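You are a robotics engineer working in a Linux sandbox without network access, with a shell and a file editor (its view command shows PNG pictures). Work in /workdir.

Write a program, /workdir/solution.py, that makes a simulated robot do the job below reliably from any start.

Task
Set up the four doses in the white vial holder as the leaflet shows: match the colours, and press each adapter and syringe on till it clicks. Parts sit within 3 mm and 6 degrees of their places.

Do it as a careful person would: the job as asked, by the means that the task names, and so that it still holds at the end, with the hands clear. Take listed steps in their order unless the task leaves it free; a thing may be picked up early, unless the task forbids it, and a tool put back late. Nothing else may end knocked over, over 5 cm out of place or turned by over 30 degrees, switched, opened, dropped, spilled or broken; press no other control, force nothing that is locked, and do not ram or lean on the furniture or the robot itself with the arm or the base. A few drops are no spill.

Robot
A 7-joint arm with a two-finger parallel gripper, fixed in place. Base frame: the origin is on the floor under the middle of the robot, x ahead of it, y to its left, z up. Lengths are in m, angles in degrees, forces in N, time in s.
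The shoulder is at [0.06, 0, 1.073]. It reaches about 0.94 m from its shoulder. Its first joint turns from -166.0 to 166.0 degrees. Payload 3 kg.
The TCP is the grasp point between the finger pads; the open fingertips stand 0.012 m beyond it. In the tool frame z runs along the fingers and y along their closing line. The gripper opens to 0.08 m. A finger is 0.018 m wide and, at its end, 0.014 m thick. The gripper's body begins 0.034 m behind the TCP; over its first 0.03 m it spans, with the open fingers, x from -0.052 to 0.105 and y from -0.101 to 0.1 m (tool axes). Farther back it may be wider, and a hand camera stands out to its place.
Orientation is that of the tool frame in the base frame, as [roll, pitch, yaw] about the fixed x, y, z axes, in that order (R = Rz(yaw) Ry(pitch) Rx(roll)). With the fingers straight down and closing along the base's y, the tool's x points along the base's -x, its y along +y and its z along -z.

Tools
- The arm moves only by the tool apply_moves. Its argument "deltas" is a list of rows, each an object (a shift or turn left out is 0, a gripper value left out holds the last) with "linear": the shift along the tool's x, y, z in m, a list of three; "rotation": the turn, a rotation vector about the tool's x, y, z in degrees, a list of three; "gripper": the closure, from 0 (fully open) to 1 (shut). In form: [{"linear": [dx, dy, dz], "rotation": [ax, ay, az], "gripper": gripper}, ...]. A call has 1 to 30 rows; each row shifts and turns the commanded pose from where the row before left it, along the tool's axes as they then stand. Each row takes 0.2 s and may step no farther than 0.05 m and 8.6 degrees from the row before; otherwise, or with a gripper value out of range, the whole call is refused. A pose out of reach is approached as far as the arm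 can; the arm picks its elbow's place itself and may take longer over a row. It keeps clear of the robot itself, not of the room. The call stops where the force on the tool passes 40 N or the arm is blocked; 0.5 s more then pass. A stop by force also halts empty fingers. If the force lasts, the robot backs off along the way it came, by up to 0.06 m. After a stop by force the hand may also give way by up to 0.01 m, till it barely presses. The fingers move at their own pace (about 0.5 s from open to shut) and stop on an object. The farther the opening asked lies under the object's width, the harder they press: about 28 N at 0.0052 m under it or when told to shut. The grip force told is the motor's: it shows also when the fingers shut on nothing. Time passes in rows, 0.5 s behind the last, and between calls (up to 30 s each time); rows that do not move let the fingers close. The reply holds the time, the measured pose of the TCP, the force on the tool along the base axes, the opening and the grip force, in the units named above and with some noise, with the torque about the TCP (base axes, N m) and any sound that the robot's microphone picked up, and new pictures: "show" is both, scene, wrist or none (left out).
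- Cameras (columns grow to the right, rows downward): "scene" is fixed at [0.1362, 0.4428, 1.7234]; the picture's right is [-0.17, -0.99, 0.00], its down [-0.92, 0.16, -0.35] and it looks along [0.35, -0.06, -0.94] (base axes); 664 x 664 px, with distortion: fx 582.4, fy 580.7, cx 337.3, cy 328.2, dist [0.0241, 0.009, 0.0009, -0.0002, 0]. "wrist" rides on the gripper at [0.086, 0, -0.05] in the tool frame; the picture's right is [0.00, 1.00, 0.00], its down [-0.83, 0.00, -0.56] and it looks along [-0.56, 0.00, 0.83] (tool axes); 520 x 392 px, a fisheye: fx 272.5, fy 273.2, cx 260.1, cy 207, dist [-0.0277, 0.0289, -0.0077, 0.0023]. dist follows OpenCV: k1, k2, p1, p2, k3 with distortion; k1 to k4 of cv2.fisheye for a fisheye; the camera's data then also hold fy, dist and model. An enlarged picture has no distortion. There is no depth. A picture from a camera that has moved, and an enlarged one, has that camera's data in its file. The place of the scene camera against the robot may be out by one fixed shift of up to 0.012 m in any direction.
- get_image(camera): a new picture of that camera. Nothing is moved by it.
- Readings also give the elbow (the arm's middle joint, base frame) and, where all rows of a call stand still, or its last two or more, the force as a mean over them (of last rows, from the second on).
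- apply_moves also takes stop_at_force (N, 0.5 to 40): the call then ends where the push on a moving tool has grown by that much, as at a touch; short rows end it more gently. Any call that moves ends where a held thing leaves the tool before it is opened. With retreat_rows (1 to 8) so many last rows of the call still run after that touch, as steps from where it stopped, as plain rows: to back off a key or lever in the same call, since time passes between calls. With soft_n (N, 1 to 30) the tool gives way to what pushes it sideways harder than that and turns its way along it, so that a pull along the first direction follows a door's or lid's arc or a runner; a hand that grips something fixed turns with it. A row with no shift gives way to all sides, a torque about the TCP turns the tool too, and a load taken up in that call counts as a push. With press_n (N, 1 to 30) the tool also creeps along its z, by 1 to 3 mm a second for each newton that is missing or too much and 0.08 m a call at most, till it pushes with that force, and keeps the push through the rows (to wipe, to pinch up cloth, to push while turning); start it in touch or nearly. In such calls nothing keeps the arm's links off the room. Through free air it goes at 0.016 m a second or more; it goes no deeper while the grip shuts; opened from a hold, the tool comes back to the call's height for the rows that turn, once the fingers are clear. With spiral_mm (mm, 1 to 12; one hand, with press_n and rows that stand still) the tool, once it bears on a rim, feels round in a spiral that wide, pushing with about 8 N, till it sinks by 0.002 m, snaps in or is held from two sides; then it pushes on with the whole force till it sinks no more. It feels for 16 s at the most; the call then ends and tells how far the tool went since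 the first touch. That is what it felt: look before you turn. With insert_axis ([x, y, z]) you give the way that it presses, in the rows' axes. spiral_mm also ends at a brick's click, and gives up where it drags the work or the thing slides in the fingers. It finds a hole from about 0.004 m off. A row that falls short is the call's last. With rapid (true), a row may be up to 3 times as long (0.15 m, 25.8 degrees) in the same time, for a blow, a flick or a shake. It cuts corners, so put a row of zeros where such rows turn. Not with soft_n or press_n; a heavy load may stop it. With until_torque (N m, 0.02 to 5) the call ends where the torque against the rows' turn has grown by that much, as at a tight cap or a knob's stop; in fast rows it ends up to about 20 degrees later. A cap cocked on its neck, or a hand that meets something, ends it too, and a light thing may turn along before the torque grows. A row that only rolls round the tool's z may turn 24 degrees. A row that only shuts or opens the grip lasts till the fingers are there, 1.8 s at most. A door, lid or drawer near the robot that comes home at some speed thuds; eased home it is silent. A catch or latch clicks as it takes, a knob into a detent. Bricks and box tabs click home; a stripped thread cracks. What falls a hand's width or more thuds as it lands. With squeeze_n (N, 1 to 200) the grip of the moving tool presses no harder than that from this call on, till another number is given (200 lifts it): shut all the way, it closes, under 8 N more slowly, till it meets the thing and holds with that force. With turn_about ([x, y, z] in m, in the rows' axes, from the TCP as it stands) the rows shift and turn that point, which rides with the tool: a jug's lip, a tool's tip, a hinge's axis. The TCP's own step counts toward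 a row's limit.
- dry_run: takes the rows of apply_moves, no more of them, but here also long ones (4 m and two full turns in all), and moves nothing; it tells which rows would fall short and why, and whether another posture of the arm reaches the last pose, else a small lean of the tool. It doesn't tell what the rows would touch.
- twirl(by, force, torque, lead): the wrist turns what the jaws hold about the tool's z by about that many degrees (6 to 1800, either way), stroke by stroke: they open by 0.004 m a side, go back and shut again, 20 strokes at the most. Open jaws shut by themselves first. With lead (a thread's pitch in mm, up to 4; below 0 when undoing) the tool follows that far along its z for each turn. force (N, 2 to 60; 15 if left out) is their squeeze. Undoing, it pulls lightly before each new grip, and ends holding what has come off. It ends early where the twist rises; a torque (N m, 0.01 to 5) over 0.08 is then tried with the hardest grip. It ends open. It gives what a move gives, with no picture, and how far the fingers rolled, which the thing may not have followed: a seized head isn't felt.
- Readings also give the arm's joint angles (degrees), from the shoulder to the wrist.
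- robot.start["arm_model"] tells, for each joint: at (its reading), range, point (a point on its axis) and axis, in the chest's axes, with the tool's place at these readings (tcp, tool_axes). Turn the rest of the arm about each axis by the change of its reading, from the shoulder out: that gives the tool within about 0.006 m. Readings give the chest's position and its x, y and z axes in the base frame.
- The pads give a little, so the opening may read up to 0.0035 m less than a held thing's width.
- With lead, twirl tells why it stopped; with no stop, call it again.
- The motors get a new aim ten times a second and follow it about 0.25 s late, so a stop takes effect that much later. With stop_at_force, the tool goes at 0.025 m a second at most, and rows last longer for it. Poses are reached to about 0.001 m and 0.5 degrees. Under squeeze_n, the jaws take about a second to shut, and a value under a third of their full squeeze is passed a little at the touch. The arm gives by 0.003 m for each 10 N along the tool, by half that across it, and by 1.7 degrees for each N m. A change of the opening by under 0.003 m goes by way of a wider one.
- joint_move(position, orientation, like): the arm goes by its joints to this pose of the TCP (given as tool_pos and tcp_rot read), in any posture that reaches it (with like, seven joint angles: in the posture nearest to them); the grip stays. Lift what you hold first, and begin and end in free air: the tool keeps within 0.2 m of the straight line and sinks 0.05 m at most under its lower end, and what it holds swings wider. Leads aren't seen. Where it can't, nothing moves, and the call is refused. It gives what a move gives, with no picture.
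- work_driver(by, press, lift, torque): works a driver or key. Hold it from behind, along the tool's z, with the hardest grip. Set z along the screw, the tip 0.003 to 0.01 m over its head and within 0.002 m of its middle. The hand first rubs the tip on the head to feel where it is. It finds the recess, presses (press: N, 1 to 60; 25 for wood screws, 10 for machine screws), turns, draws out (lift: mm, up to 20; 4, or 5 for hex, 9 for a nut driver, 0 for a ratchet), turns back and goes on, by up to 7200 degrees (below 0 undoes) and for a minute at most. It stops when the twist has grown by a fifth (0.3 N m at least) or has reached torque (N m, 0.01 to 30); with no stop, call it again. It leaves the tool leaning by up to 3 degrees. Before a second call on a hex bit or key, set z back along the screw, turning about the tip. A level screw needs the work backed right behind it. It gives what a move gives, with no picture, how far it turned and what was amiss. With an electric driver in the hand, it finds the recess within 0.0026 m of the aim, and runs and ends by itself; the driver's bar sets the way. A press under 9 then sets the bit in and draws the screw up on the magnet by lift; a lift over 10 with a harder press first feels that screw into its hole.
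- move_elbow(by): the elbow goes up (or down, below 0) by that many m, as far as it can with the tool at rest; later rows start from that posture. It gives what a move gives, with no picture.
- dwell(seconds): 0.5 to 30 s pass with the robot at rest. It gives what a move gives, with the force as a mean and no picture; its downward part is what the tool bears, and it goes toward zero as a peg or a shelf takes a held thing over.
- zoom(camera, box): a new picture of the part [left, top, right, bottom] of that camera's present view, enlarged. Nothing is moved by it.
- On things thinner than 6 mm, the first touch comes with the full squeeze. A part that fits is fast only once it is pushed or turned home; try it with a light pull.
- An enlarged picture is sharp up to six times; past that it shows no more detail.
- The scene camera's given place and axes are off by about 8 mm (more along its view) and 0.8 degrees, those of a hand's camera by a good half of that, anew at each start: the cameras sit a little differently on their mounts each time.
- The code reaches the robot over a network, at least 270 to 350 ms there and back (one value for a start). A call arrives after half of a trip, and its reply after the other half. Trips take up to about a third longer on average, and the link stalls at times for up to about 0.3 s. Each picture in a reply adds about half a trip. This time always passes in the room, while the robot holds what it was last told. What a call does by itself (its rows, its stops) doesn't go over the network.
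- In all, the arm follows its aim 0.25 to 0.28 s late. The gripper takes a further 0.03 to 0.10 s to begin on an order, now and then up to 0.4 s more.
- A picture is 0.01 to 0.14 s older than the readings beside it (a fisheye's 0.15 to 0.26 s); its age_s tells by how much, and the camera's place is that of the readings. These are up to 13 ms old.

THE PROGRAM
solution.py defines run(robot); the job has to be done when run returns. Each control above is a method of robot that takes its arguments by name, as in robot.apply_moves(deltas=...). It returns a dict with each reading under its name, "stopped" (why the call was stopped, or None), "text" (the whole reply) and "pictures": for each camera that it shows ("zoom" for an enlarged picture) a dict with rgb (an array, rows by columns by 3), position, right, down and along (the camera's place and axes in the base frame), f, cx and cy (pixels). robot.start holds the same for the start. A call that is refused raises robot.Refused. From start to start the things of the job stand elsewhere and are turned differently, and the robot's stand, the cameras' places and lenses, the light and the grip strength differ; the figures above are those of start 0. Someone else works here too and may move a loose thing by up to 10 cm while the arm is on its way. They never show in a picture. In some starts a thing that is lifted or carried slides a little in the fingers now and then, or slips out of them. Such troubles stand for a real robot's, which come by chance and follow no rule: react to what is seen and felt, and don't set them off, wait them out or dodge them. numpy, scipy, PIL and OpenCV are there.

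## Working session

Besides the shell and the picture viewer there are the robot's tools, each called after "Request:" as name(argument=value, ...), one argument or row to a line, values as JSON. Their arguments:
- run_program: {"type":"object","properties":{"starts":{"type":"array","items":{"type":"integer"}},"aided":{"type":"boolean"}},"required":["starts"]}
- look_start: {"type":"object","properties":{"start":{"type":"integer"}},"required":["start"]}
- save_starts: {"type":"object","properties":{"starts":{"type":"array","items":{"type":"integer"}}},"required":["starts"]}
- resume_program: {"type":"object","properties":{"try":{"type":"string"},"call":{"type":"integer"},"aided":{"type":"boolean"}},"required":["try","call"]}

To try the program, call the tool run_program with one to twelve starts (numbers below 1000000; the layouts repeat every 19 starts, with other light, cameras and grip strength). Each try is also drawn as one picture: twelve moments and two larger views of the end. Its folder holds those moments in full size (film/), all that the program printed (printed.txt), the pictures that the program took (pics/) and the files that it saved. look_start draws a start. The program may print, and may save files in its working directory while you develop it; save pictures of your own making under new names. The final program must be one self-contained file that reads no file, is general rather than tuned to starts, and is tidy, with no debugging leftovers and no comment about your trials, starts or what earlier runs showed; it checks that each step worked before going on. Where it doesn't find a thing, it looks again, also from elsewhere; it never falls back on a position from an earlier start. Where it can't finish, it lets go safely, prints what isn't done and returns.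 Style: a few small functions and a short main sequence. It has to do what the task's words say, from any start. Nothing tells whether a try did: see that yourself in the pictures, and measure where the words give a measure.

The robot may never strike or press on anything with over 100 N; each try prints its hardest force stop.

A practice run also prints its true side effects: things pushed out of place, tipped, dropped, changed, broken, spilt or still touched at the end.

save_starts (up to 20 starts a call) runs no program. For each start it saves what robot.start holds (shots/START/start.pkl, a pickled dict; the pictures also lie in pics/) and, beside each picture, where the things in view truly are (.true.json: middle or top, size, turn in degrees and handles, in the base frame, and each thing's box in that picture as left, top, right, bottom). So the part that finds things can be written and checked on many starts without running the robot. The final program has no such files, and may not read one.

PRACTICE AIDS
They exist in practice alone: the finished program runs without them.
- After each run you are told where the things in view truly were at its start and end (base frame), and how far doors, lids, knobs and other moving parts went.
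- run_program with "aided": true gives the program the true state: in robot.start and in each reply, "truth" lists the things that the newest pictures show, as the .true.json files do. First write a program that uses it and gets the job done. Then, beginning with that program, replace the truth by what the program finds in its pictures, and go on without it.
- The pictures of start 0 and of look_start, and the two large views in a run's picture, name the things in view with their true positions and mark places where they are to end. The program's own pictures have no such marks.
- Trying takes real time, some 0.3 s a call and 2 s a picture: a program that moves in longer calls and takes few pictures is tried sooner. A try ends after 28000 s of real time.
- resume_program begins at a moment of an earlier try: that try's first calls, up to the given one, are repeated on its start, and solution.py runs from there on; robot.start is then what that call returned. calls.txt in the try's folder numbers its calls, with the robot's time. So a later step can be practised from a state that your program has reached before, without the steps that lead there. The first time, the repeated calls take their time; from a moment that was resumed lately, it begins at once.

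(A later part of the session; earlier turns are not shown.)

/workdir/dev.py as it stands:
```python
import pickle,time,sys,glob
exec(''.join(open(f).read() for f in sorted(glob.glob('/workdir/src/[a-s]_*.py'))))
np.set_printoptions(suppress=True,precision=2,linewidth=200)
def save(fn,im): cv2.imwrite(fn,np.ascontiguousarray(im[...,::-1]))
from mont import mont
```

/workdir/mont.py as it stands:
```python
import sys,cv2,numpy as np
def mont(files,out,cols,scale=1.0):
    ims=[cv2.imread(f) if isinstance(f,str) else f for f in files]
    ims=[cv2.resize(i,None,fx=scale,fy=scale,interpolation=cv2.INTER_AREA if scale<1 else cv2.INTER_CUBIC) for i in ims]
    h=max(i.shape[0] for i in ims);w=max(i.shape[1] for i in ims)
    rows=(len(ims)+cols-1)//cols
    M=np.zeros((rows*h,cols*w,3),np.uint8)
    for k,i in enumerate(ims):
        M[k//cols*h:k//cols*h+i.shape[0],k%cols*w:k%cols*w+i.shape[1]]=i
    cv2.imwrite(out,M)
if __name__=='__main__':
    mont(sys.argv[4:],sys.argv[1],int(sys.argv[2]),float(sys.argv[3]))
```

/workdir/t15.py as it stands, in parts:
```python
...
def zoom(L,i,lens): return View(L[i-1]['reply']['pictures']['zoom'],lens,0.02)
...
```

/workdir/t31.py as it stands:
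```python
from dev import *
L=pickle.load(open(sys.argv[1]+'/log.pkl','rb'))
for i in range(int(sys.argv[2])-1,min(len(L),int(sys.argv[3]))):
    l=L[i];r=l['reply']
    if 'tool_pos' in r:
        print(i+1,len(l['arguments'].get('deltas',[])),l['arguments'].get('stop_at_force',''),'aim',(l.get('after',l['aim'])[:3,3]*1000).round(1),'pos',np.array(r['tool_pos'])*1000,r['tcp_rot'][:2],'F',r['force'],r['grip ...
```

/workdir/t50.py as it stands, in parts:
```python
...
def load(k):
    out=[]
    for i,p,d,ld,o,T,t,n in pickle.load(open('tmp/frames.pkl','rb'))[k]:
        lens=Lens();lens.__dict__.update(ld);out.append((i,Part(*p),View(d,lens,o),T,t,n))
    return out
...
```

View /workdir/runs/037_start1008/film.png

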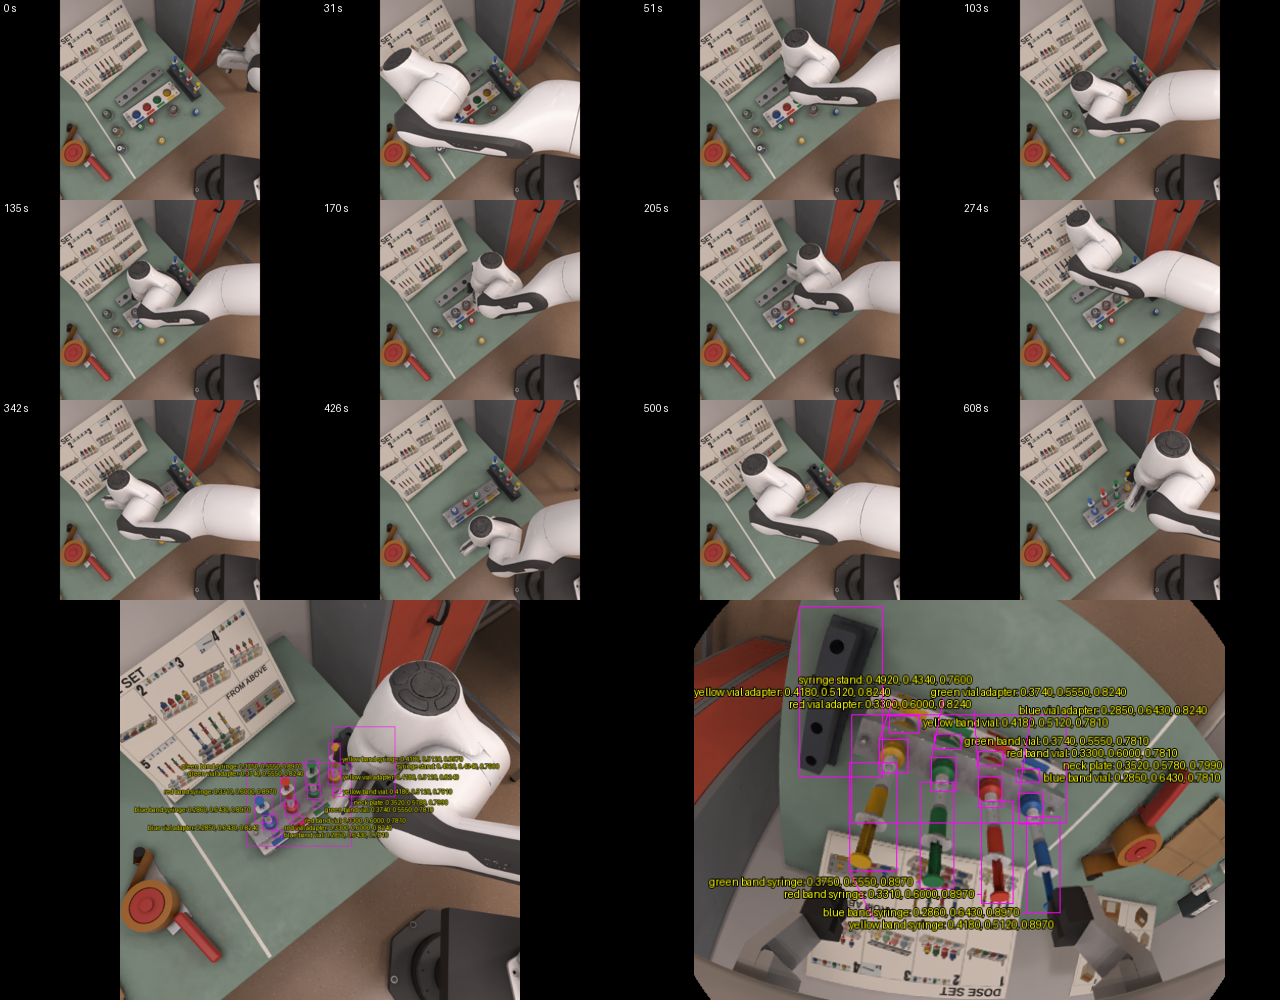

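```bash
cd /workdir && ls runs | head -8; ls runs/001*/pics | head -30; ls runs/037_start1003/pics | sed -n 25,75p | tr '\n' ' '; sed -n 105,215p runs/037_start1003/calls.txt | awk '{printf "%s:%s ", $1, substr($4,1,1)}'
```

```text
001_start0
003_start0
004_start0
005_start0
006_start0
007_start0
008_start0
009_start0
000_scene.json
000_scene.png
000_wrist.json
000_wrist.png
001_zoom.json
001_zoom.png
002_zoom.json
002_zoom.png
003_zoom.json
003_zoom.png
004_zoom.json
004_zoom.png
005_zoom.json
005_zoom.png
006_zoom.json
006_zoom.png
007_zoom.json
007_zoom.png
008_zoom.json
008_zoom.png
009_zoom.json
009_zoom.png
010_zoom.json
010_zoom.png
029_wrist.json 029_wrist.png 032_wrist.json 032_wrist.png 035_zoom.json 035_zoom.png 043_zoom.json 043_zoom.png 046_zoom.json 046_zoom.png 048_zoom.json 048_zoom.png 054_zoom.json 054_zoom.png 059_zoom.json 059_zoom.png 068_zoom.json 068_zoom.png 070_zoom.json 070_zoom.png 073_zoom.json 073_zoom.png 078_zoom.json 078_zoom.png 083_zoom.json 083_zoom.png 091_zoom.json 091_zoom.png 094_zoom.json 094_zoom.png 096_zoom.json 096_zoom.png 102_zoom.json 102_zoom.png 107_zoom.json 107_zoom.png 114_zoom.json 114_zoom.png 117_zoom.json 117_zoom.png 119_zoom.json 119_zoom.png 125_zoom.json 125_zoom.png 130_zoom.json 130_zoom.png 133_zoom.json 133_zoom.png 137_zoom.json 137_zoom.png 139_zoom.json 105:a 106:a 107:z 108:j 109:a 110:z 111:j 112:a 113:z 114:a 115:z 116:a 117:a 118:a 119:a 120:a 121:a 122:z 123:a 124:z 125:a 126:z 127:a 128:a 129:a 130:a 131:z 132:a 133:a 134:a 135:z 136:j 137:a 138:z 139:a 140:a 141:a 142:a 143:a 144:a 145:z 146:a 147:z 148:a 149:z 150:a 151:a 152:a 153:a 154:z 155:a 156:z 157:a 158:a 159:a 160:a 161:z 162:a 163:z 164:a 165:a 166:a 167:a 168:z 169:a 170:z 171:a 172:a 173:a 174:a 175:z 176:a 177:z 178:a 179:a 180:a 181:a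 182:z 183:a 184:z 185:a 186:a 187:a 188:a 189:z 190:a 191:a 192:z 193:a 194:a 195:a 196:a 197:z 198:a 199:a 200:a 201:a 202:a 203:g 204:a 205:g 206:a 207:g 208:a 209:g 210:a 211:g 212:a 213:g 214:j 215:a 
```

```bash
cd /workdir && python - <<'EOF'
from PIL import Image, ImageDraw
import glob
def mont(files,out,s=300,cols=5):
    rows=(len(files)+cols-1)//cols
    M=Image.new('RGB',(cols*s,rows*s))
    for i,f in enumerate(files):
        im=Image.open(f).convert('RGB').resize((s,s));ImageDraw.Draw(im).text((3,3),f[-22:],fill=(255,255,0))
        M.paste(im,(i%cols*s,i//cols*s))
    M.save(out)
mont(['runs/037_start1003/pics/%03d_zoom.png'%i for i in (107,110,113,115,122,135,138,145,147,149,154,161,175,189,197)],'tmp/m.png')
mont(sorted(glob.glob('runs/001_start0/pics/*zoom.png'))[:12],'tmp/m1.png',s=330,cols=4)
EOF
```

```text
Traceback (most recent call last):
  File "<stdin>", line 10, in <module>
  File "<stdin>", line 7, in mont
FileNotFoundError: [Errno 2] No such file or directory: 'runs/037_start1003/pics/110_zoom.png'
```

View /workdir/tmp/m.png

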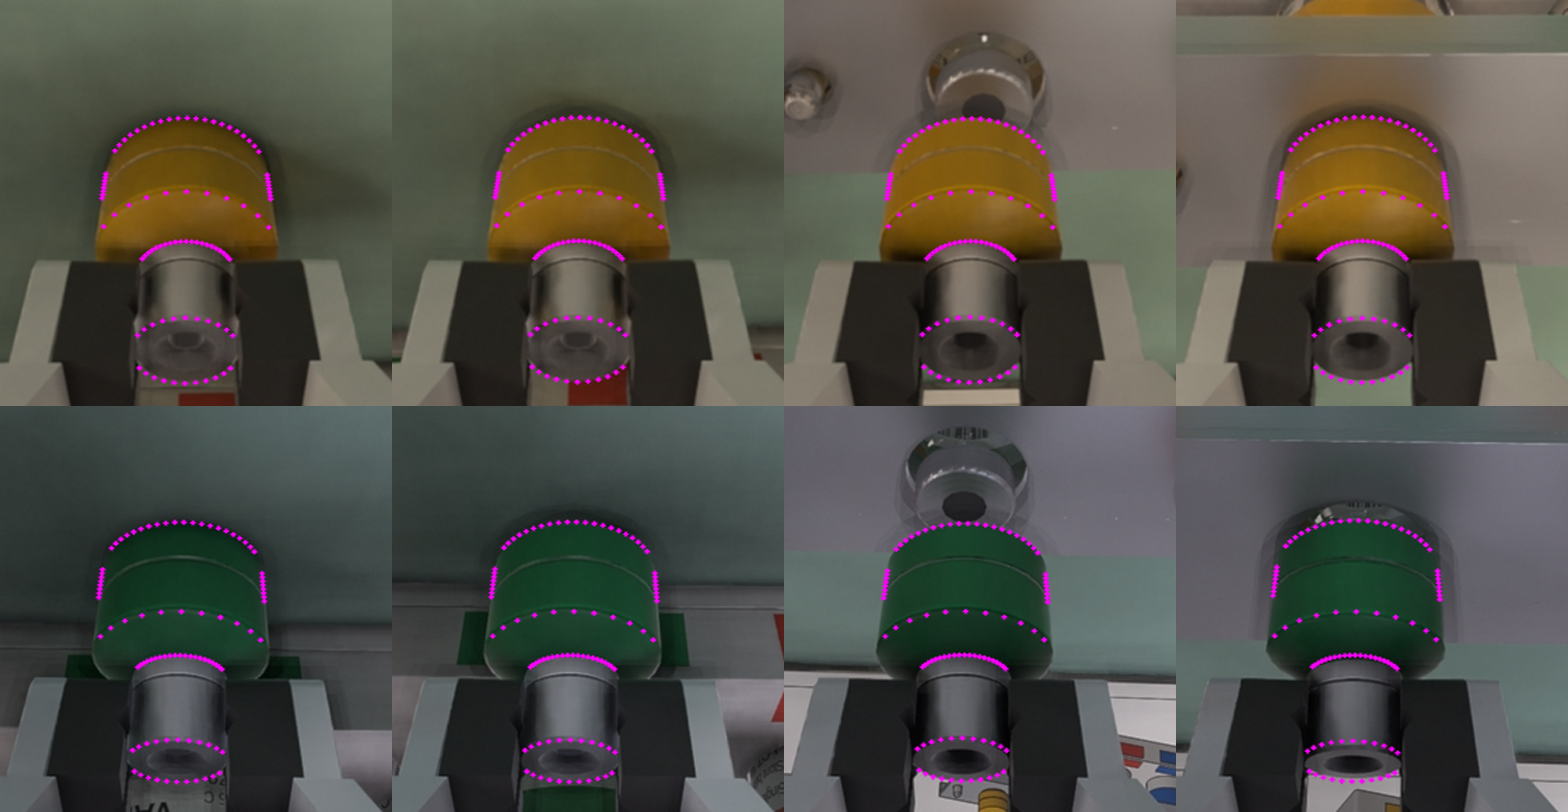

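View /workdir/tmp/m1.png

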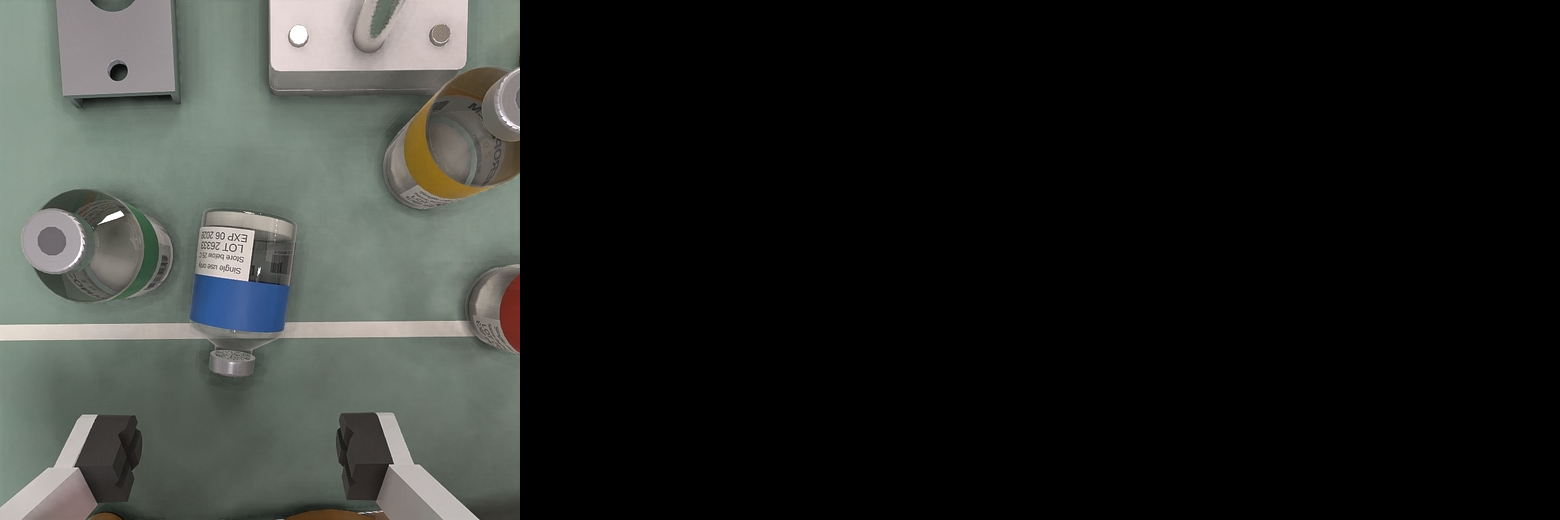

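```bash
cd /workdir && cat > mo.py <<'EOF'
from PIL import Image, ImageDraw
import glob,sys,os
def mont(files,out,s=300,cols=5):
    rows=(len(files)+cols-1)//cols
    M=Image.new('RGB',(cols*s,rows*s))
    for i,f in enumerate(files):
        im=Image.open(f).convert('RGB').resize((s,s));ImageDraw.Draw(im).text((3,3),os.path.basename(f),fill=(255,255,0))
        M.paste(im,(i%cols*s,i//cols*s))
    M.save(out)
if __name__=='__main__':
    fs=[f for f in sorted(glob.glob(sys.argv[1]+'/pics/*.png')) if int(sys.argv[2])<=int(os.path.basename(f)[:3])<=int(sys.argv[3])]
    print([os.path.basename(f) for f in fs]); mont(fs[:20],'tmp/m.png')
EOF
python mo.py runs/037_start1003 102 200; python -c "
from mo import *
mont(sorted(glob.glob('runs/001_start0/pics/*zoom.png'))[:12],'tmp/m1.png',s=330,cols=4)"
```

```text
['102_zoom.png', '107_zoom.png', '114_zoom.png', '117_zoom.png', '119_zoom.png', '125_zoom.png', '130_zoom.png', '133_zoom.png', '137_zoom.png', '139_zoom.png', '147_zoom.png', '149_zoom.png', '152_zoom.png', '157_zoom.png', '162_zoom.png', '165_zoom.png', '173_zoom.png', '175_zoom.png', '177_zoom.png', '182_zoom.png', '185_zoom.png', '190_zoom.png', '192_zoom.png', '197_zoom.png', '200_zoom.png']
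```

View /workdir/tmp/m.png

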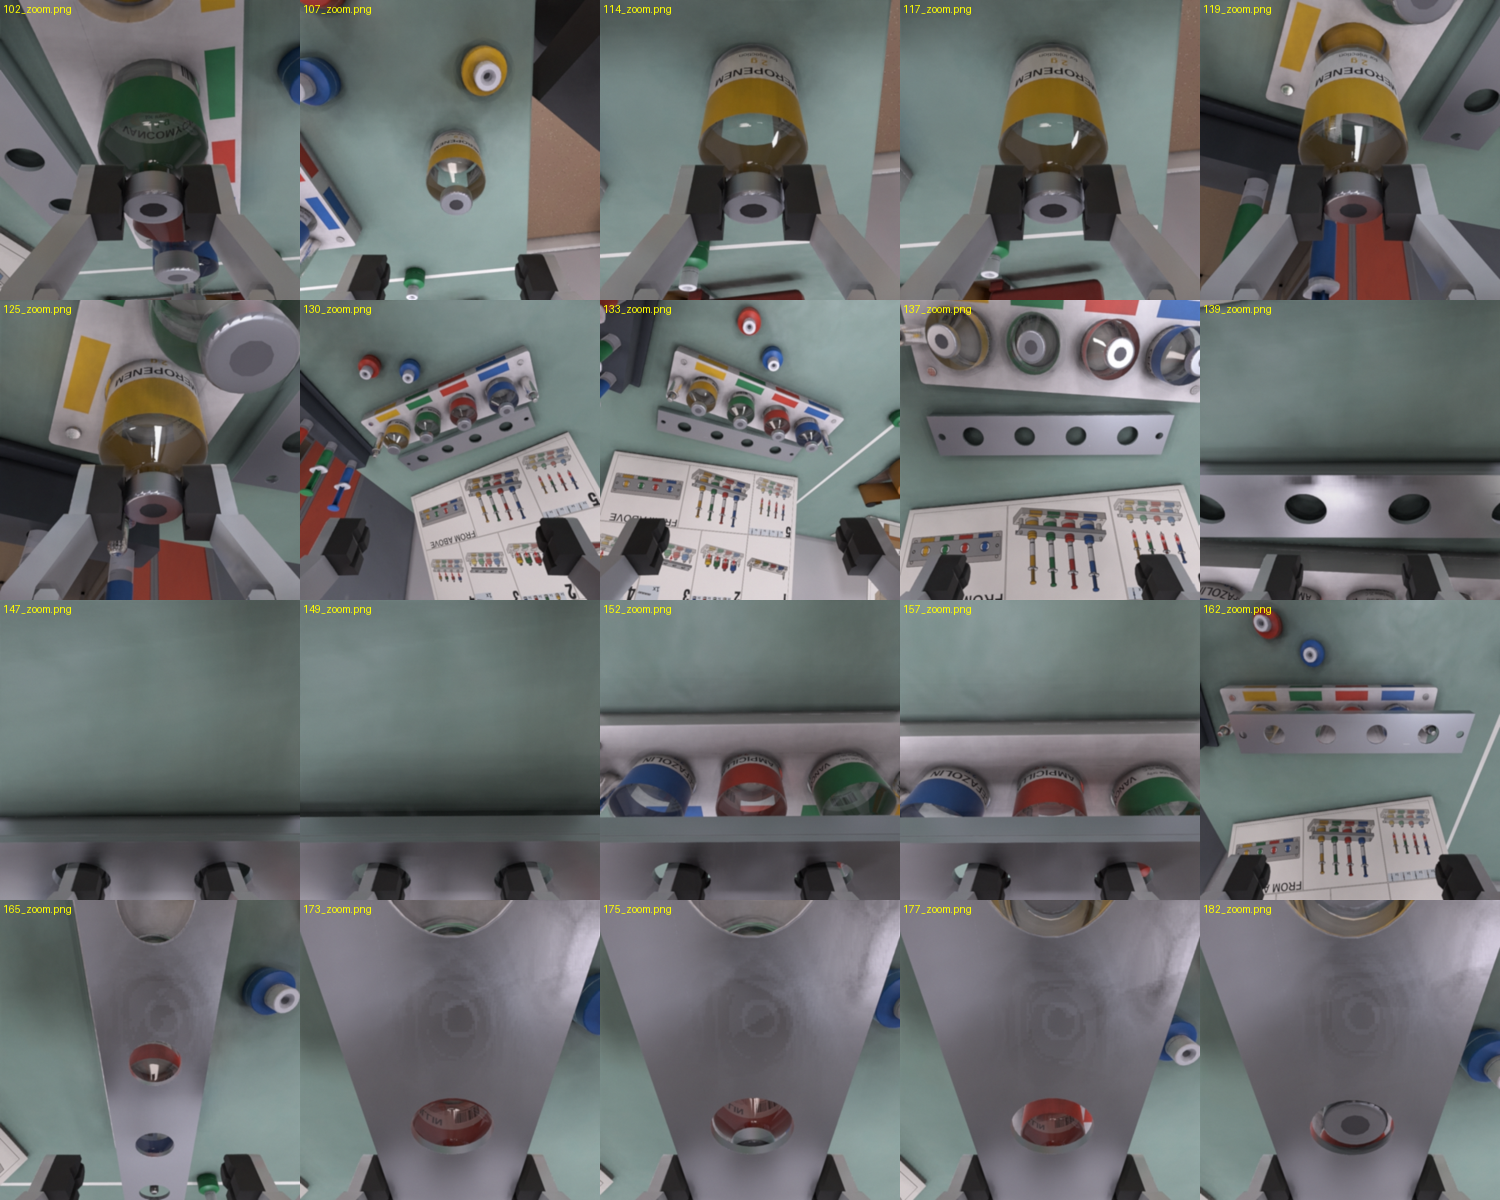

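View /workdir/tmp/m1.png

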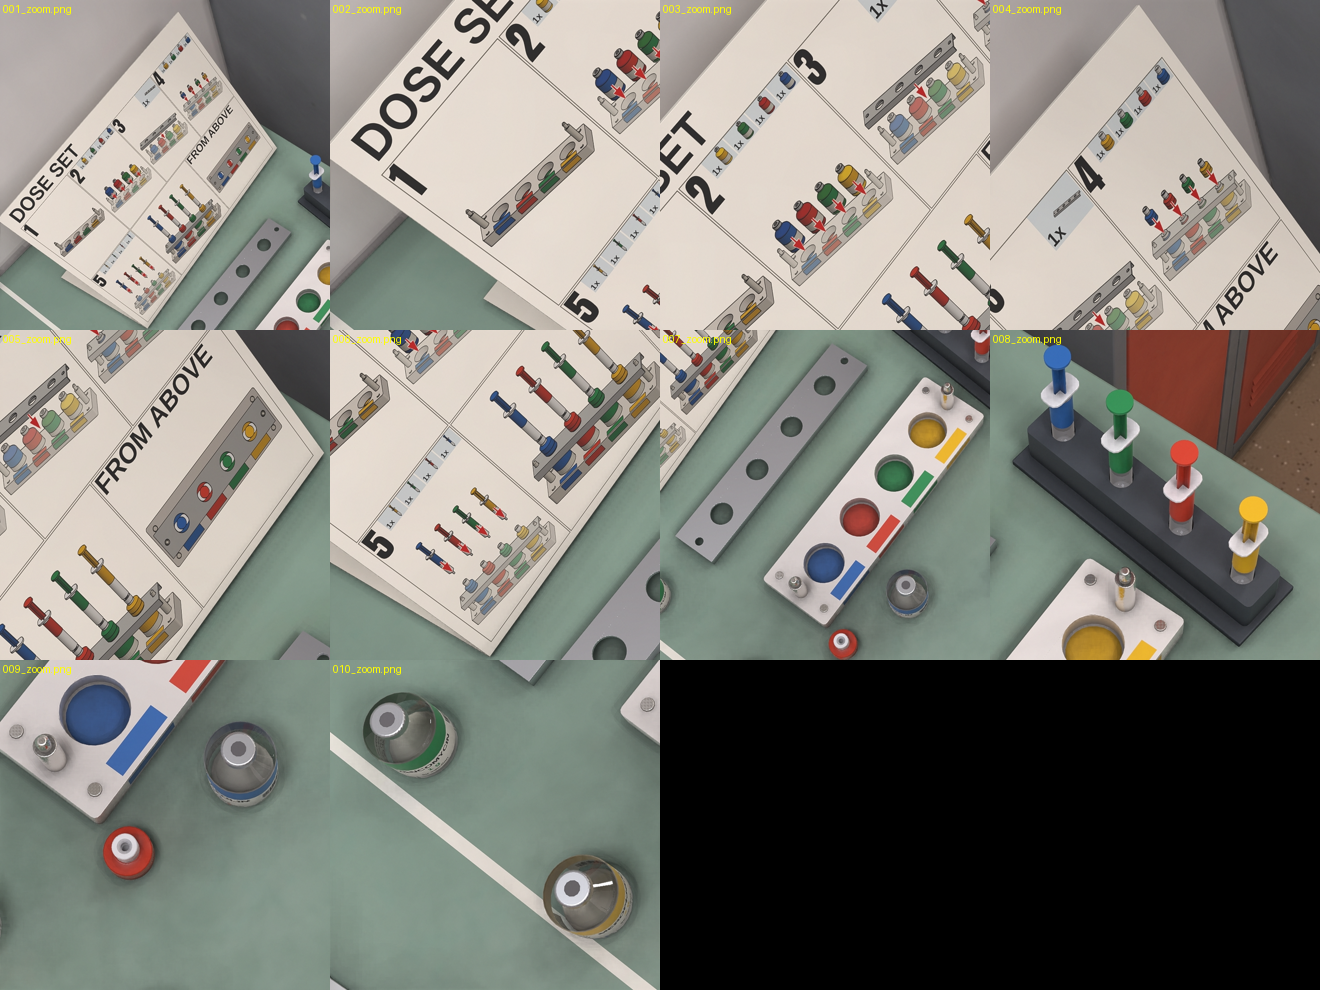

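```bash
cd /workdir && ./build.sh src/z_dev.py
```

```text
(no output)
```

Request:
run_program(
  starts=[1003,1008],
  aided=true,
)

```text
start 1003: the program ran to its end; ended at 692 s after 361 calls; force stops 1, the hardest at 40 N; side effects: none; picture: runs/038_start1003/film.png
truly, at the start (base frame, m): neck plate middle [0.427, 0.424, 0.746], turned -41.0 degrees; blue band vial middle [0.192, 0.454, 0.775], turned 95.0 degrees; red band vial middle [0.085, 0.419, 0.775], turned 150.0 degrees; green band vial middle [0.236, 0.536, 0.775], turned -131.0 degrees; yellow band vial middle [0.191, 0.289, 0.775], turned 28.0 degrees; blue vial adapter middle [0.307, 0.296, 0.757], turned -133.0 degrees; blue band syringe middle [0.523, 0.229, 0.811], turned -50.0 degrees; red vial adapter middle [0.32, 0.239, 0.757], turned 21.0 degrees; red band syringe middle [0.439, 0.157, 0.811], turned -50.0 degrees; green vial adapter middle [0.123, 0.484, 0.757], turned -36.0 degrees; green band syringe middle [0.482, 0.193, 0.811], turned -50.0 degrees; yellow vial adapter middle [0.213, 0.224, 0.757], turned -142.0 degrees; yellow band syringe middle [0.394, 0.121, 0.811], turned -50.0 degrees; red tape gun middle [0.062, 0.626, 0.769], turned 55.0 degrees
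truly, at the end (base frame, m): neck plate middle [0.352, 0.365, 0.799], turned -45.0 degrees; blue band vial middle [0.286, 0.432, 0.781], turned 94.0 degrees; red band vial middle [0.33, 0.387, 0.781], turned 150.0 degrees; green band vial middle [0.373, 0.344, 0.781], turned -132.0 degrees; yellow band vial middle [0.417, 0.3, 0.781], turned -53.0 degrees; blue vial adapter middle [0.286, 0.432, 0.824], turned -135.0 degrees; blue band syringe middle [0.287, 0.432, 0.897], turned -46.0 degrees; red vial adapter middle [0.33, 0.387, 0.824], turned 21.0 degrees; red band syringe middle [0.331, 0.387, 0.897], turned -45.0 degrees; green vial adapter middle [0.373, 0.344, 0.824], turned -35.0 degrees; green band syringe middle [0.374, 0.345, 0.897], turned -45.0 degrees; yellow vial adapter middle [0.417, 0.3, 0.824], turned -124.0 degrees; yellow band syringe middle [0.418, 0.301, 0.897], turned -45.0 degrees; syringe stand middle [0.459, 0.176, 0.76], turned -50.0 degrees; dose leaflet middle [0.562, 0.573, 0.873], turned -34.0 degrees
truly, parts that move: left spill locker door turns from 0 (shut) to 105 (open) degrees: 0 at the start, 0 to 0 on the way, 0 at the end; brown ward carton right bottom flap turns from 90 (shut) to 0 (open) degrees: -0 at the start, -0 to -0 on the way, -0 at the end; brown ward carton right wall turns from 90 (shut) to 0 (open) degrees: 2 at the start, 2 to 2 on the way, 2 at the end; brown ward carton right top flap turns from 90 (shut) to 0 (open) degrees: -0 at the start, -0 to -0 on the way, -0 at the end
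Trouble with the vial of dose 4: it slipped out.
All four doses are set up.

start 1008: the program ran to its end; ended at 596 s after 328 calls; force stops 0; side effects: none; picture: runs/038_start1008/film.png
truly, at the start (base frame, m): neck plate middle [0.441, 0.655, 0.746], turned -41.0 degrees; blue band vial middle [0.117, 0.679, 0.775], turned 132.0 degrees; red band vial middle [0.328, 0.469, 0.775], turned -81.0 degrees; green band vial middle [0.263, 0.776, 0.775], turned 166.0 degrees; yellow band vial middle [0.191, 0.716, 0.775], turned -128.0 degrees; blue vial adapter middle [0.338, 0.359, 0.757], turned -32.0 degrees; blue band syringe middle [0.553, 0.492, 0.811], turned -47.0 degrees; red vial adapter middle [0.265, 0.566, 0.757], turned 99.0 degrees; red band syringe middle [0.473, 0.415, 0.811], turned -47.0 degrees; green vial adapter middle [0.23, 0.614, 0.757], turned -27.0 degrees; green band syringe middle [0.514, 0.453, 0.811], turned -47.0 degrees; yellow vial adapter middle [0.18, 0.507, 0.757], turned 91.0 degrees; yellow band syringe middle [0.431, 0.376, 0.811], turned -47.0 degrees; syringe stand middle [0.492, 0.434, 0.76], turned -47.0 degrees
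truly, at the end (base frame, m): neck plate middle [0.352, 0.578, 0.799], turned 135.0 degrees; blue band vial middle [0.286, 0.643, 0.781], turned 132.0 degrees; red band vial middle [0.33, 0.6, 0.781], turned -80.0 degrees; green band vial middle [0.373, 0.555, 0.781], turned 177.0 degrees; yellow band vial middle [0.417, 0.512, 0.781], turned 103.0 degrees; blue vial adapter middle [0.286, 0.643, 0.824], turned -53.0 degrees; blue band syringe middle [0.286, 0.642, 0.897], turned -45.0 degrees; red vial adapter middle [0.33, 0.6, 0.824], turned 102.0 degrees; red band syringe middle [0.331, 0.601, 0.897], turned -45.0 degrees; green vial adapter middle [0.373, 0.555, 0.824], turned -24.0 degrees; green band syringe middle [0.374, 0.555, 0.897], turned -45.0 degrees; yellow vial adapter middle [0.417, 0.512, 0.824], turned 133.0 degrees; yellow band syringe middle [0.417, 0.512, 0.897], turned -44.0 degrees; syringe stand middle [0.492, 0.434, 0.76], turned -46.0 degrees
truly, parts that move: left spill locker door turns from 0 (shut) to 105 (open) degrees: 0 at the start, 0 to 0 on the way, 0 at the end; brown ward carton right wall turns from 90 (shut) to 0 (open) degrees: 2 at the start, 2 to 2 on the way, 2 at the end; brown ward carton right bottom flap turns from 90 (shut) to 0 (open) degrees: -0 at the start, -0 to -0 on the way, -0 at the end
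All four doses are set up.
```

```bash
cd /workdir && python rep.py runs/038_* | cut -c1-170; awk -F'[][]' '$2>=88 && $2<=190' runs/038_start1003/notes.txt | grep -v stock | cut -c1-130; echo; awk -F'[][]' '$2>=108 && $2<=156' runs/038_start1008/notes.txt | cut -c1-130
```

```text
038_start1003 OK worst [np.float64(1.2), 1] calls 361 t 691.8
   [93] STOP stopped in row 1: the force on the tool passed its limit at 40 N (the readings are from after the stop); the commanded pose is now the measured one
   [97] TROUBLE vial 3 it slipped out
   [227]   held 0.0142 0.8100 [3.8 0.2 3.5] tilt -0.1 yaw 0.0 [ 4.  0. -3.]
   [267]   held 0.0142 0.7500 [ 2.8 -0.2  4.7] tilt -0.6 yaw 0.0 [ 4.  0. -3.]
   extra presses 1
038_start1008 BAD ['red band syringe 3mm 1deg'] worst [np.float64(2.5), 1] calls 328 t 595.9
   extra presses 1
[93] STOP stopped in row 1: the force on the tool passed its limit at 40 N (the readings are from after the stop); the commanded p
[94]   held 0.0196 0.9900 [-0.1  1.1  0. ] tilt -0.4 yaw 0.0 [0. 0. 0.]
[95]   weight [0.18, 0.0, -0.06]
[97] TROUBLE vial 3 it slipped out
[114] pick vial 3 -90 0 0 0.0369
[116]   hover 0.9778 [0.7 1.5 0.7] 1.3000
[123]   held 0.0192 0.9900 [ 1.2  1.5 -0.2] tilt -0.6 yaw 0.0 [0. 0. 0.]
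[124]   weight [-0.15, 0.07, -0.52]
[125]   held 0.0192 1.0000 [-0.1  0.1  0. ] tilt 0.1 yaw -0.0 [0. 0. 0.]
[125]   carry -170 0.0220
[127]   held 0.0192 0.9600 [ 0.3 -0.1 -0.1] tilt -0.5 yaw 0.0 [0. 0. 0.]
[130]   over [-0.  -1.6]
[132]   held 0.0192 0.9900 [-0.3 -0.  -0.1] tilt 0.1 yaw -0.0 [0. 0. 0.]
[132]   pressed [0.9 0.1 0.3] 0.1000 []
[138]   seated vial 0 0.7200 0.0027
[138]   seated vial 1 0.7600 0.0020
[138]   seated vial 2 0.6400 0.0036
[138]   seated vial 3 0.5400 0.0040
[141] plate 0.8478 [427.7 424.4 740. ] -40.8556 [0.7 0.5 0. ]
[141]   across -0.0125
[141]   along 0.0125 94 0 [ 0.   0.  17.5]
[143]   hoverplate 0.9173 [-0.3  0.3  0. ] -0.0868
[150]   held 0.0428 0.6800 [ 0.  -0.7  0.1] tilt 0.2 yaw 0.1 [0. 0. 0.]
[151]   weight [0.02, 0.09, -1.35]
[152]   held 0.0428 0.6600 [0.  0.3 0.1] tilt 0.0 yaw -0.0 [0. 0. 0.]
[152]   parking [ 62.  119.9   0. ] 0.0002
[152]   carry 90 0.0105
[154]   held 0.0431 0.6800 [ 0.  -0.3 -0.1] tilt -0.0 yaw 0.1 [0. 0. 0.]
[157]   over [ 1.6 -0.3]
[159]   held 0.0427 0.6900 [-0.   0.2  0.1] tilt -0.1 yaw -0.1 [0. 0. 0.]
[159]   pressed [1.4 1.1 0.8] 0.2000 []
[163] plate 0.7935 [331.9 387.6 804.5] -44.9291 [ 1.8 -0.2  0. ]
[163]   across 0.0125
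[166]   hoverplate 0.8913 [ 0.2 -0.2 -0. ] -0.0348
[173]   held 0.0505 0.9100 [-0.2 -0.8  0.8] tilt -0.3 yaw 0.2 [0. 0. 0.]
[174]   weight [-0.09, 0.03, -1.51]
[175]   held 0.0505 0.9000 [-0.  -0.1 -0. ] tilt 0.1 yaw -0.1 [0. 0. 0.]
[175]   carry 180 0.0139
[177]   held 0.0505 0.9500 [ 0. -0. -0.] tilt 0.1 yaw -0.1 [0. 0. 0.]
[180]   over [-0.2 -1.6]
[182]   held 0.0505 0.6200 [-0.1 -0.  -0.2] tilt 0.0 yaw 0.1 [0. 0. 0.]
[182]   pressed [-0.7 -0.   0.1] 0.3000 []
[188]   seated plate None 0.6500 0.0007
[188] pick adapter 0 -80 0 0 0.0155

[109]   seated vial 0 0.8900 0.0012
[109]   seated vial 1 0.8800 0.0010
[109]   seated vial 2 0.9200 0.0027
[109]   seated vial 3 0.8100 0.0019
[111] plate 0.9674 [440.9 654.2 740. ] -40.5761 [-0.2 -0.2  0. ]
[111]   across -0.0028
[111]   along 0.0091 -86 5 [-0.   1.  17.5]
[113]   hoverplate 0.9030 [ 0. -0.  0.] 0.0208
[120]   held 0.0426 0.7000 [-0.8 -0.6 -0.3] tilt 0.2 yaw -0.0 [0. 0. 0.]
[121]   weight [-0.19, -0.02, -1.07]
[122]   held 0.0426 0.7100 [-0. -0.  0.] tilt 0.1 yaw 0.0 [0. 0. 0.]
[122]   parking [  0.  137.7   0. ] 0.0120
[122]   carry 90 0.0250
[125]   held 0.0426 0.6100 [-0.1 -0.3  0.2] tilt -0.0 yaw -0.0 [0. 0. 0.]
[128]   over [ 0.7 -0.7]
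[130]   held 0.0427 0.6600 [-0.   0.4 -0.2] tilt 0.1 yaw -0.0 [0. 0. 0.]
[130]   pressed [-0.4  0.5 -0.6] 0.2000 []
[134] plate 0.9674 [449.4 671.8 740. ] 134.5326 [-0.  -2.2  0. ]
[134]   across 0.0127
[136]   hoverplate 0.8958 [0.5 0.2 0. ] 0.0122
[143]   held 0.0506 0.9300 [ 1.  -0.7 -0.6] tilt 0.1 yaw -0.1 [0. 0. 0.]
[144]   weight [-0.03, 0.15, -1.12]
[145]   held 0.0506 0.9300 [ 0. -0.  0.] tilt 0.0 yaw -0.0 [0. 0. 0.]
[145]   carry 0 0.0158
[147]   held 0.0506 0.8600 [ 0.  0. -0.] tilt -0.0 yaw 0.0 [0. 0. 0.]
[150]   over [0.1 0.5]
[152]   held 0.0506 0.7400 [-0.  -0.   0.1] tilt -0.0 yaw -0.1 [0. 0. 0.]
[152]   pressed [ 0.4 -0.3 -0.7] 0.1000 []
```

```bash
cd /workdir && python t31.py runs/038_start1003 84 99; grep -E "^\[(8[0-9]|2[0-5])\] +(pick|hover|holder)" runs/038_start1003/notes.txt;  grep holder runs/038_start1008/notes.txt; python - <<'EOF'
import pickle
L=pickle.load(open('runs/038_start1008/log.pkl','rb'))
for l in L[::-1]:
    if l['reply'].get('truth'):
        for t in l['reply']['truth']: print({k:v for k,v in t.items() if k in('name','centre','tilt','yaw','turn')})
        break
L=pickle.load(open('runs/038_start1003/log.pkl','rb'))
for i in (85,86,93,94,97,99,100,102):
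    for t in L[i-1]['reply'].get('truth',[]):
        if t['name']=='yellow band vial': print(i,t['centre'],t.get('tilt'))
print(L[92]['reply']['text'])
EOF
```

```text
84 1  aim [374.3 344.  818.7] pos [374.7 342.9 818.7] [179.9, 0.2] F [-0.8, 0.5, 0.4] 0.0364 0.0  
85 3  aim [374.3 344.  858.7] pos [373.5 342.1 857.3] [179.9, 0.2] F [0.6, 0.3, -0.5] 0.0364 0.0  
86 9  aim [190.8 289.5 859. ] pos [192.6 290.5 858.2] [-180.0, -0.2] F [0.9, -0.3, -0.4] 0.0601 0.1  
88 3  aim [191.4 288.9 844.4] pos [192.3 289.5 843.2] [-180.0, -0.2] F [0.1, -0.4, 0.8] 0.0364 0.1  
89 2 5 aim [191.4 288.9 835.6] pos [192.  288.5 835.8] [-180.0, -0.2] F [0.4, -0.1, -1.0] 0.0364 0.1  
90 2 5 aim [191.4 288.9 828.1] pos [190.4 288.7 828. ] [-180.0, -0.1] F [-0.2, 0.4, 0.8] 0.0364 0.0  
91 2 5 aim [191.4 288.9 820.4] pos [190.9 287.1 820.3] [179.8, 0.3] F [0.4, -0.5, 0.2] 0.0364 0.0  
92 5 4 aim [191.4 288.9 809.4] pos [192.5 289.6 808.8] [-179.7, 0.1] F [0.6, 0.1, -0.1] 0.0364 0.1  
93 1  aim [192.1 289.7 809. ] pos [192.1 289.7 809. ] [-179.8, 0.1] F [-0.6, -0.1, 5.0] 0.0196 23.2 stopped in row 1: the force on the tool passed its limit at  
95 5  aim [192.1 289.7 819. ] pos [192.7 288.8 818.1] [180.0, 0.1] F [0.7, 0.7, -1.4] 0.0203 0.7  
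96 1  aim [192.1 289.7 819. ] pos [192.8 288.8 818.2] [180.0, 0.1] F [-0.1, -1.1, 0.4] 0.0361 0.1  
97 3  aim [192.1 289.7 859. ] pos [193.8 288.3 857.8] [180.0, 0.2] F [-0.6, -1.4, -0.3] 0.0361 0.1  
98 3  aim [192.1 289.7 899. ] pos [190.8 289.2 897.7] [-179.9, 0.1] F [-0.6, 0.8, 0.0] 0.0361 0.0  
99 4  aim [ 192.1  289.7 1040. ] pos [ 191.6  286.8 1040.4] [-179.9, 0.2] F [-0.4, -1.0, 0.3] 0.0361 0.1  
[25] holder [352.  365.9 740. ] -44.9934 0.0002 [  0.4  -6.2   2.5   0.3 -10.1   4.3] 0.9110
[25] pick vial 0 -10 0 0 0.0249
[85] pick vial 3 -10 0 0 0.0540
[87]   hover 0.9444 [-0.1  0.5  0.5] 1.1000
[25] holder [352.  576.7 740. ] -45.0645 0.0001 [  3.9   2.9   1.6  -7.5   5.8 -10.9] 1.0171
{'name': 'neck plate', 'centre': [0.352, 0.578, 0.799], 'yaw': 135.0, 'tilt': 0}
{'name': 'blue band vial', 'centre': [0.286, 0.643, 0.781], 'yaw': 132.0, 'tilt': 0}
{'name': 'red band vial', 'centre': [0.33, 0.6, 0.781], 'yaw': -80.0, 'tilt': 0}
{'name': 'green band vial', 'centre': [0.373, 0.555, 0.781], 'yaw': 177.0, 'tilt': 0}
{'name': 'yellow band vial', 'centre': [0.417, 0.512, 0.781], 'yaw': 103.0, 'tilt': 0}
{'name': 'blue vial adapter', 'centre': [0.286, 0.643, 0.824], 'yaw': -53.0, 'tilt': 1}
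{'name': 'blue band syringe', 'centre': [0.286, 0.642, 0.897], 'yaw': -45.0, 'tilt': 1}
{'name': 'red vial adapter', 'centre': [0.33, 0.6, 0.824], 'yaw': 102.0, 'tilt': 1}
{'name': 'red band syringe', 'centre': [0.331, 0.601, 0.897], 'yaw': -45.0, 'tilt': 1}
{'name': 'green vial adapter', 'centre': [0.373, 0.555, 0.824], 'yaw': -24.0, 'tilt': 1}
{'name': 'green band syringe', 'centre': [0.374, 0.555, 0.897], 'yaw': -45.0, 'tilt': 1}
{'name': 'yellow vial adapter', 'centre': [0.417, 0.512, 0.824], 'yaw': 133.0, 'tilt': 0}
{'name': 'yellow band syringe', 'centre': [0.417, 0.512, 0.897], 'yaw': -44.0, 'tilt': 0}
{'name': 'syringe stand', 'centre': [0.492, 0.434, 0.76], 'yaw': -46.0, 'tilt': 0}
85 [0.191, 0.289, 0.775] 0
86 [0.191, 0.289, 0.775] 0
93 [0.192, 0.29, 0.775] 0
94 [0.192, 0.291, 0.775] 0
97 [0.195, 0.292, 0.775] 0
99 [0.195, 0.292, 0.775] 0
100 [0.195, 0.292, 0.775] 0
102 [0.195, 0.292, 0.775] 0
time: 187.1
tool_pos: [0.1921, 0.2897, 0.809]
tcp_rot: [-179.8, 0.1, -55.1]
force: [-0.6, -0.1, 5.0]
mean force: [-0.21, -0.3, 2.91]
moment: [-0.09, 0.17, 0.0]
grip_width: 0.0196
grasp_force: 23.2
joint angles: [44.0, 2.7, 19.4, 169.7, -7.0, 7.6, -54.6]
elbow: [0.1073, 0.0834, 1.3837]
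joints allow a turn about the tool's z of: [180.0, -170.0]
chest position: [-0.0001, 0.0, 1.073]
chest axes: [[1.0, 0.0, 0.0001], [0.0, 1.0, 0.0001], [-0.0001, -0.0001, 1.0]]
stops so far: 1, the hardest at 40 N
stopped in row 1: the force on the tool passed its limit at 40 N (the readings are from after the stop); the commanded pose is now the measured one
```

```bash
cd /workdir && ls runs/037_start1003/pics/*.png | xargs -n1 basename | head -16 | tr '\n' ' '; cat runs/037_start1003/pics/182_zoom.json; cat dev.py | head -40; python mo.py runs/037_start1003 182 275
```

```text
000_scene.png 000_wrist.png 003_wrist.png 006_wrist.png 009_wrist.png 011_wrist.png 014_wrist.png 016_wrist.png 019_wrist.png 021_wrist.png 024_wrist.png 027_wrist.png 029_wrist.png 032_wrist.png 035_zoom.png 043_zoom.png {"position": [0.4078, 0.313, 0.8639], "right": [-0.7042, -0.7101, 0.0071], "down": [-0.5859, 0.5866, 0.5591], "along": [-0.4012, 0.3896, -0.829], "f": 356.3, "cx": 260.0, "cy": 296.3, "age_s": 0.174}import pickle,time,sys,glob
exec(''.join(open(f).read() for f in sorted(glob.glob('/workdir/src/[a-s]_*.py'))))
np.set_printoptions(suppress=True,precision=2,linewidth=200)
def save(fn,im): cv2.imwrite(fn,np.ascontiguousarray(im[...,::-1]))
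from mont import mont
['182_zoom.png', '185_zoom.png', '190_zoom.png', '192_zoom.png', '197_zoom.png', '200_zoom.png', '205_zoom.png', '207_zoom.png', '212_zoom.png', '215_zoom.png', '220_zoom.png', '223_zoom.png', '228_zoom.png', '235_wrist.png', '237_wrist.png', '239_wrist.png', '241_wrist.png', '244_wrist.png', '246_wrist.png', '249_wrist.png', '252_zoom.png', '254_zoom.png', '261_zoom.png', '263_zoom.png', '265_zoom.png', '271_zoom.png', '275_zoom.png']xargs: basename: terminated by signal 13
```

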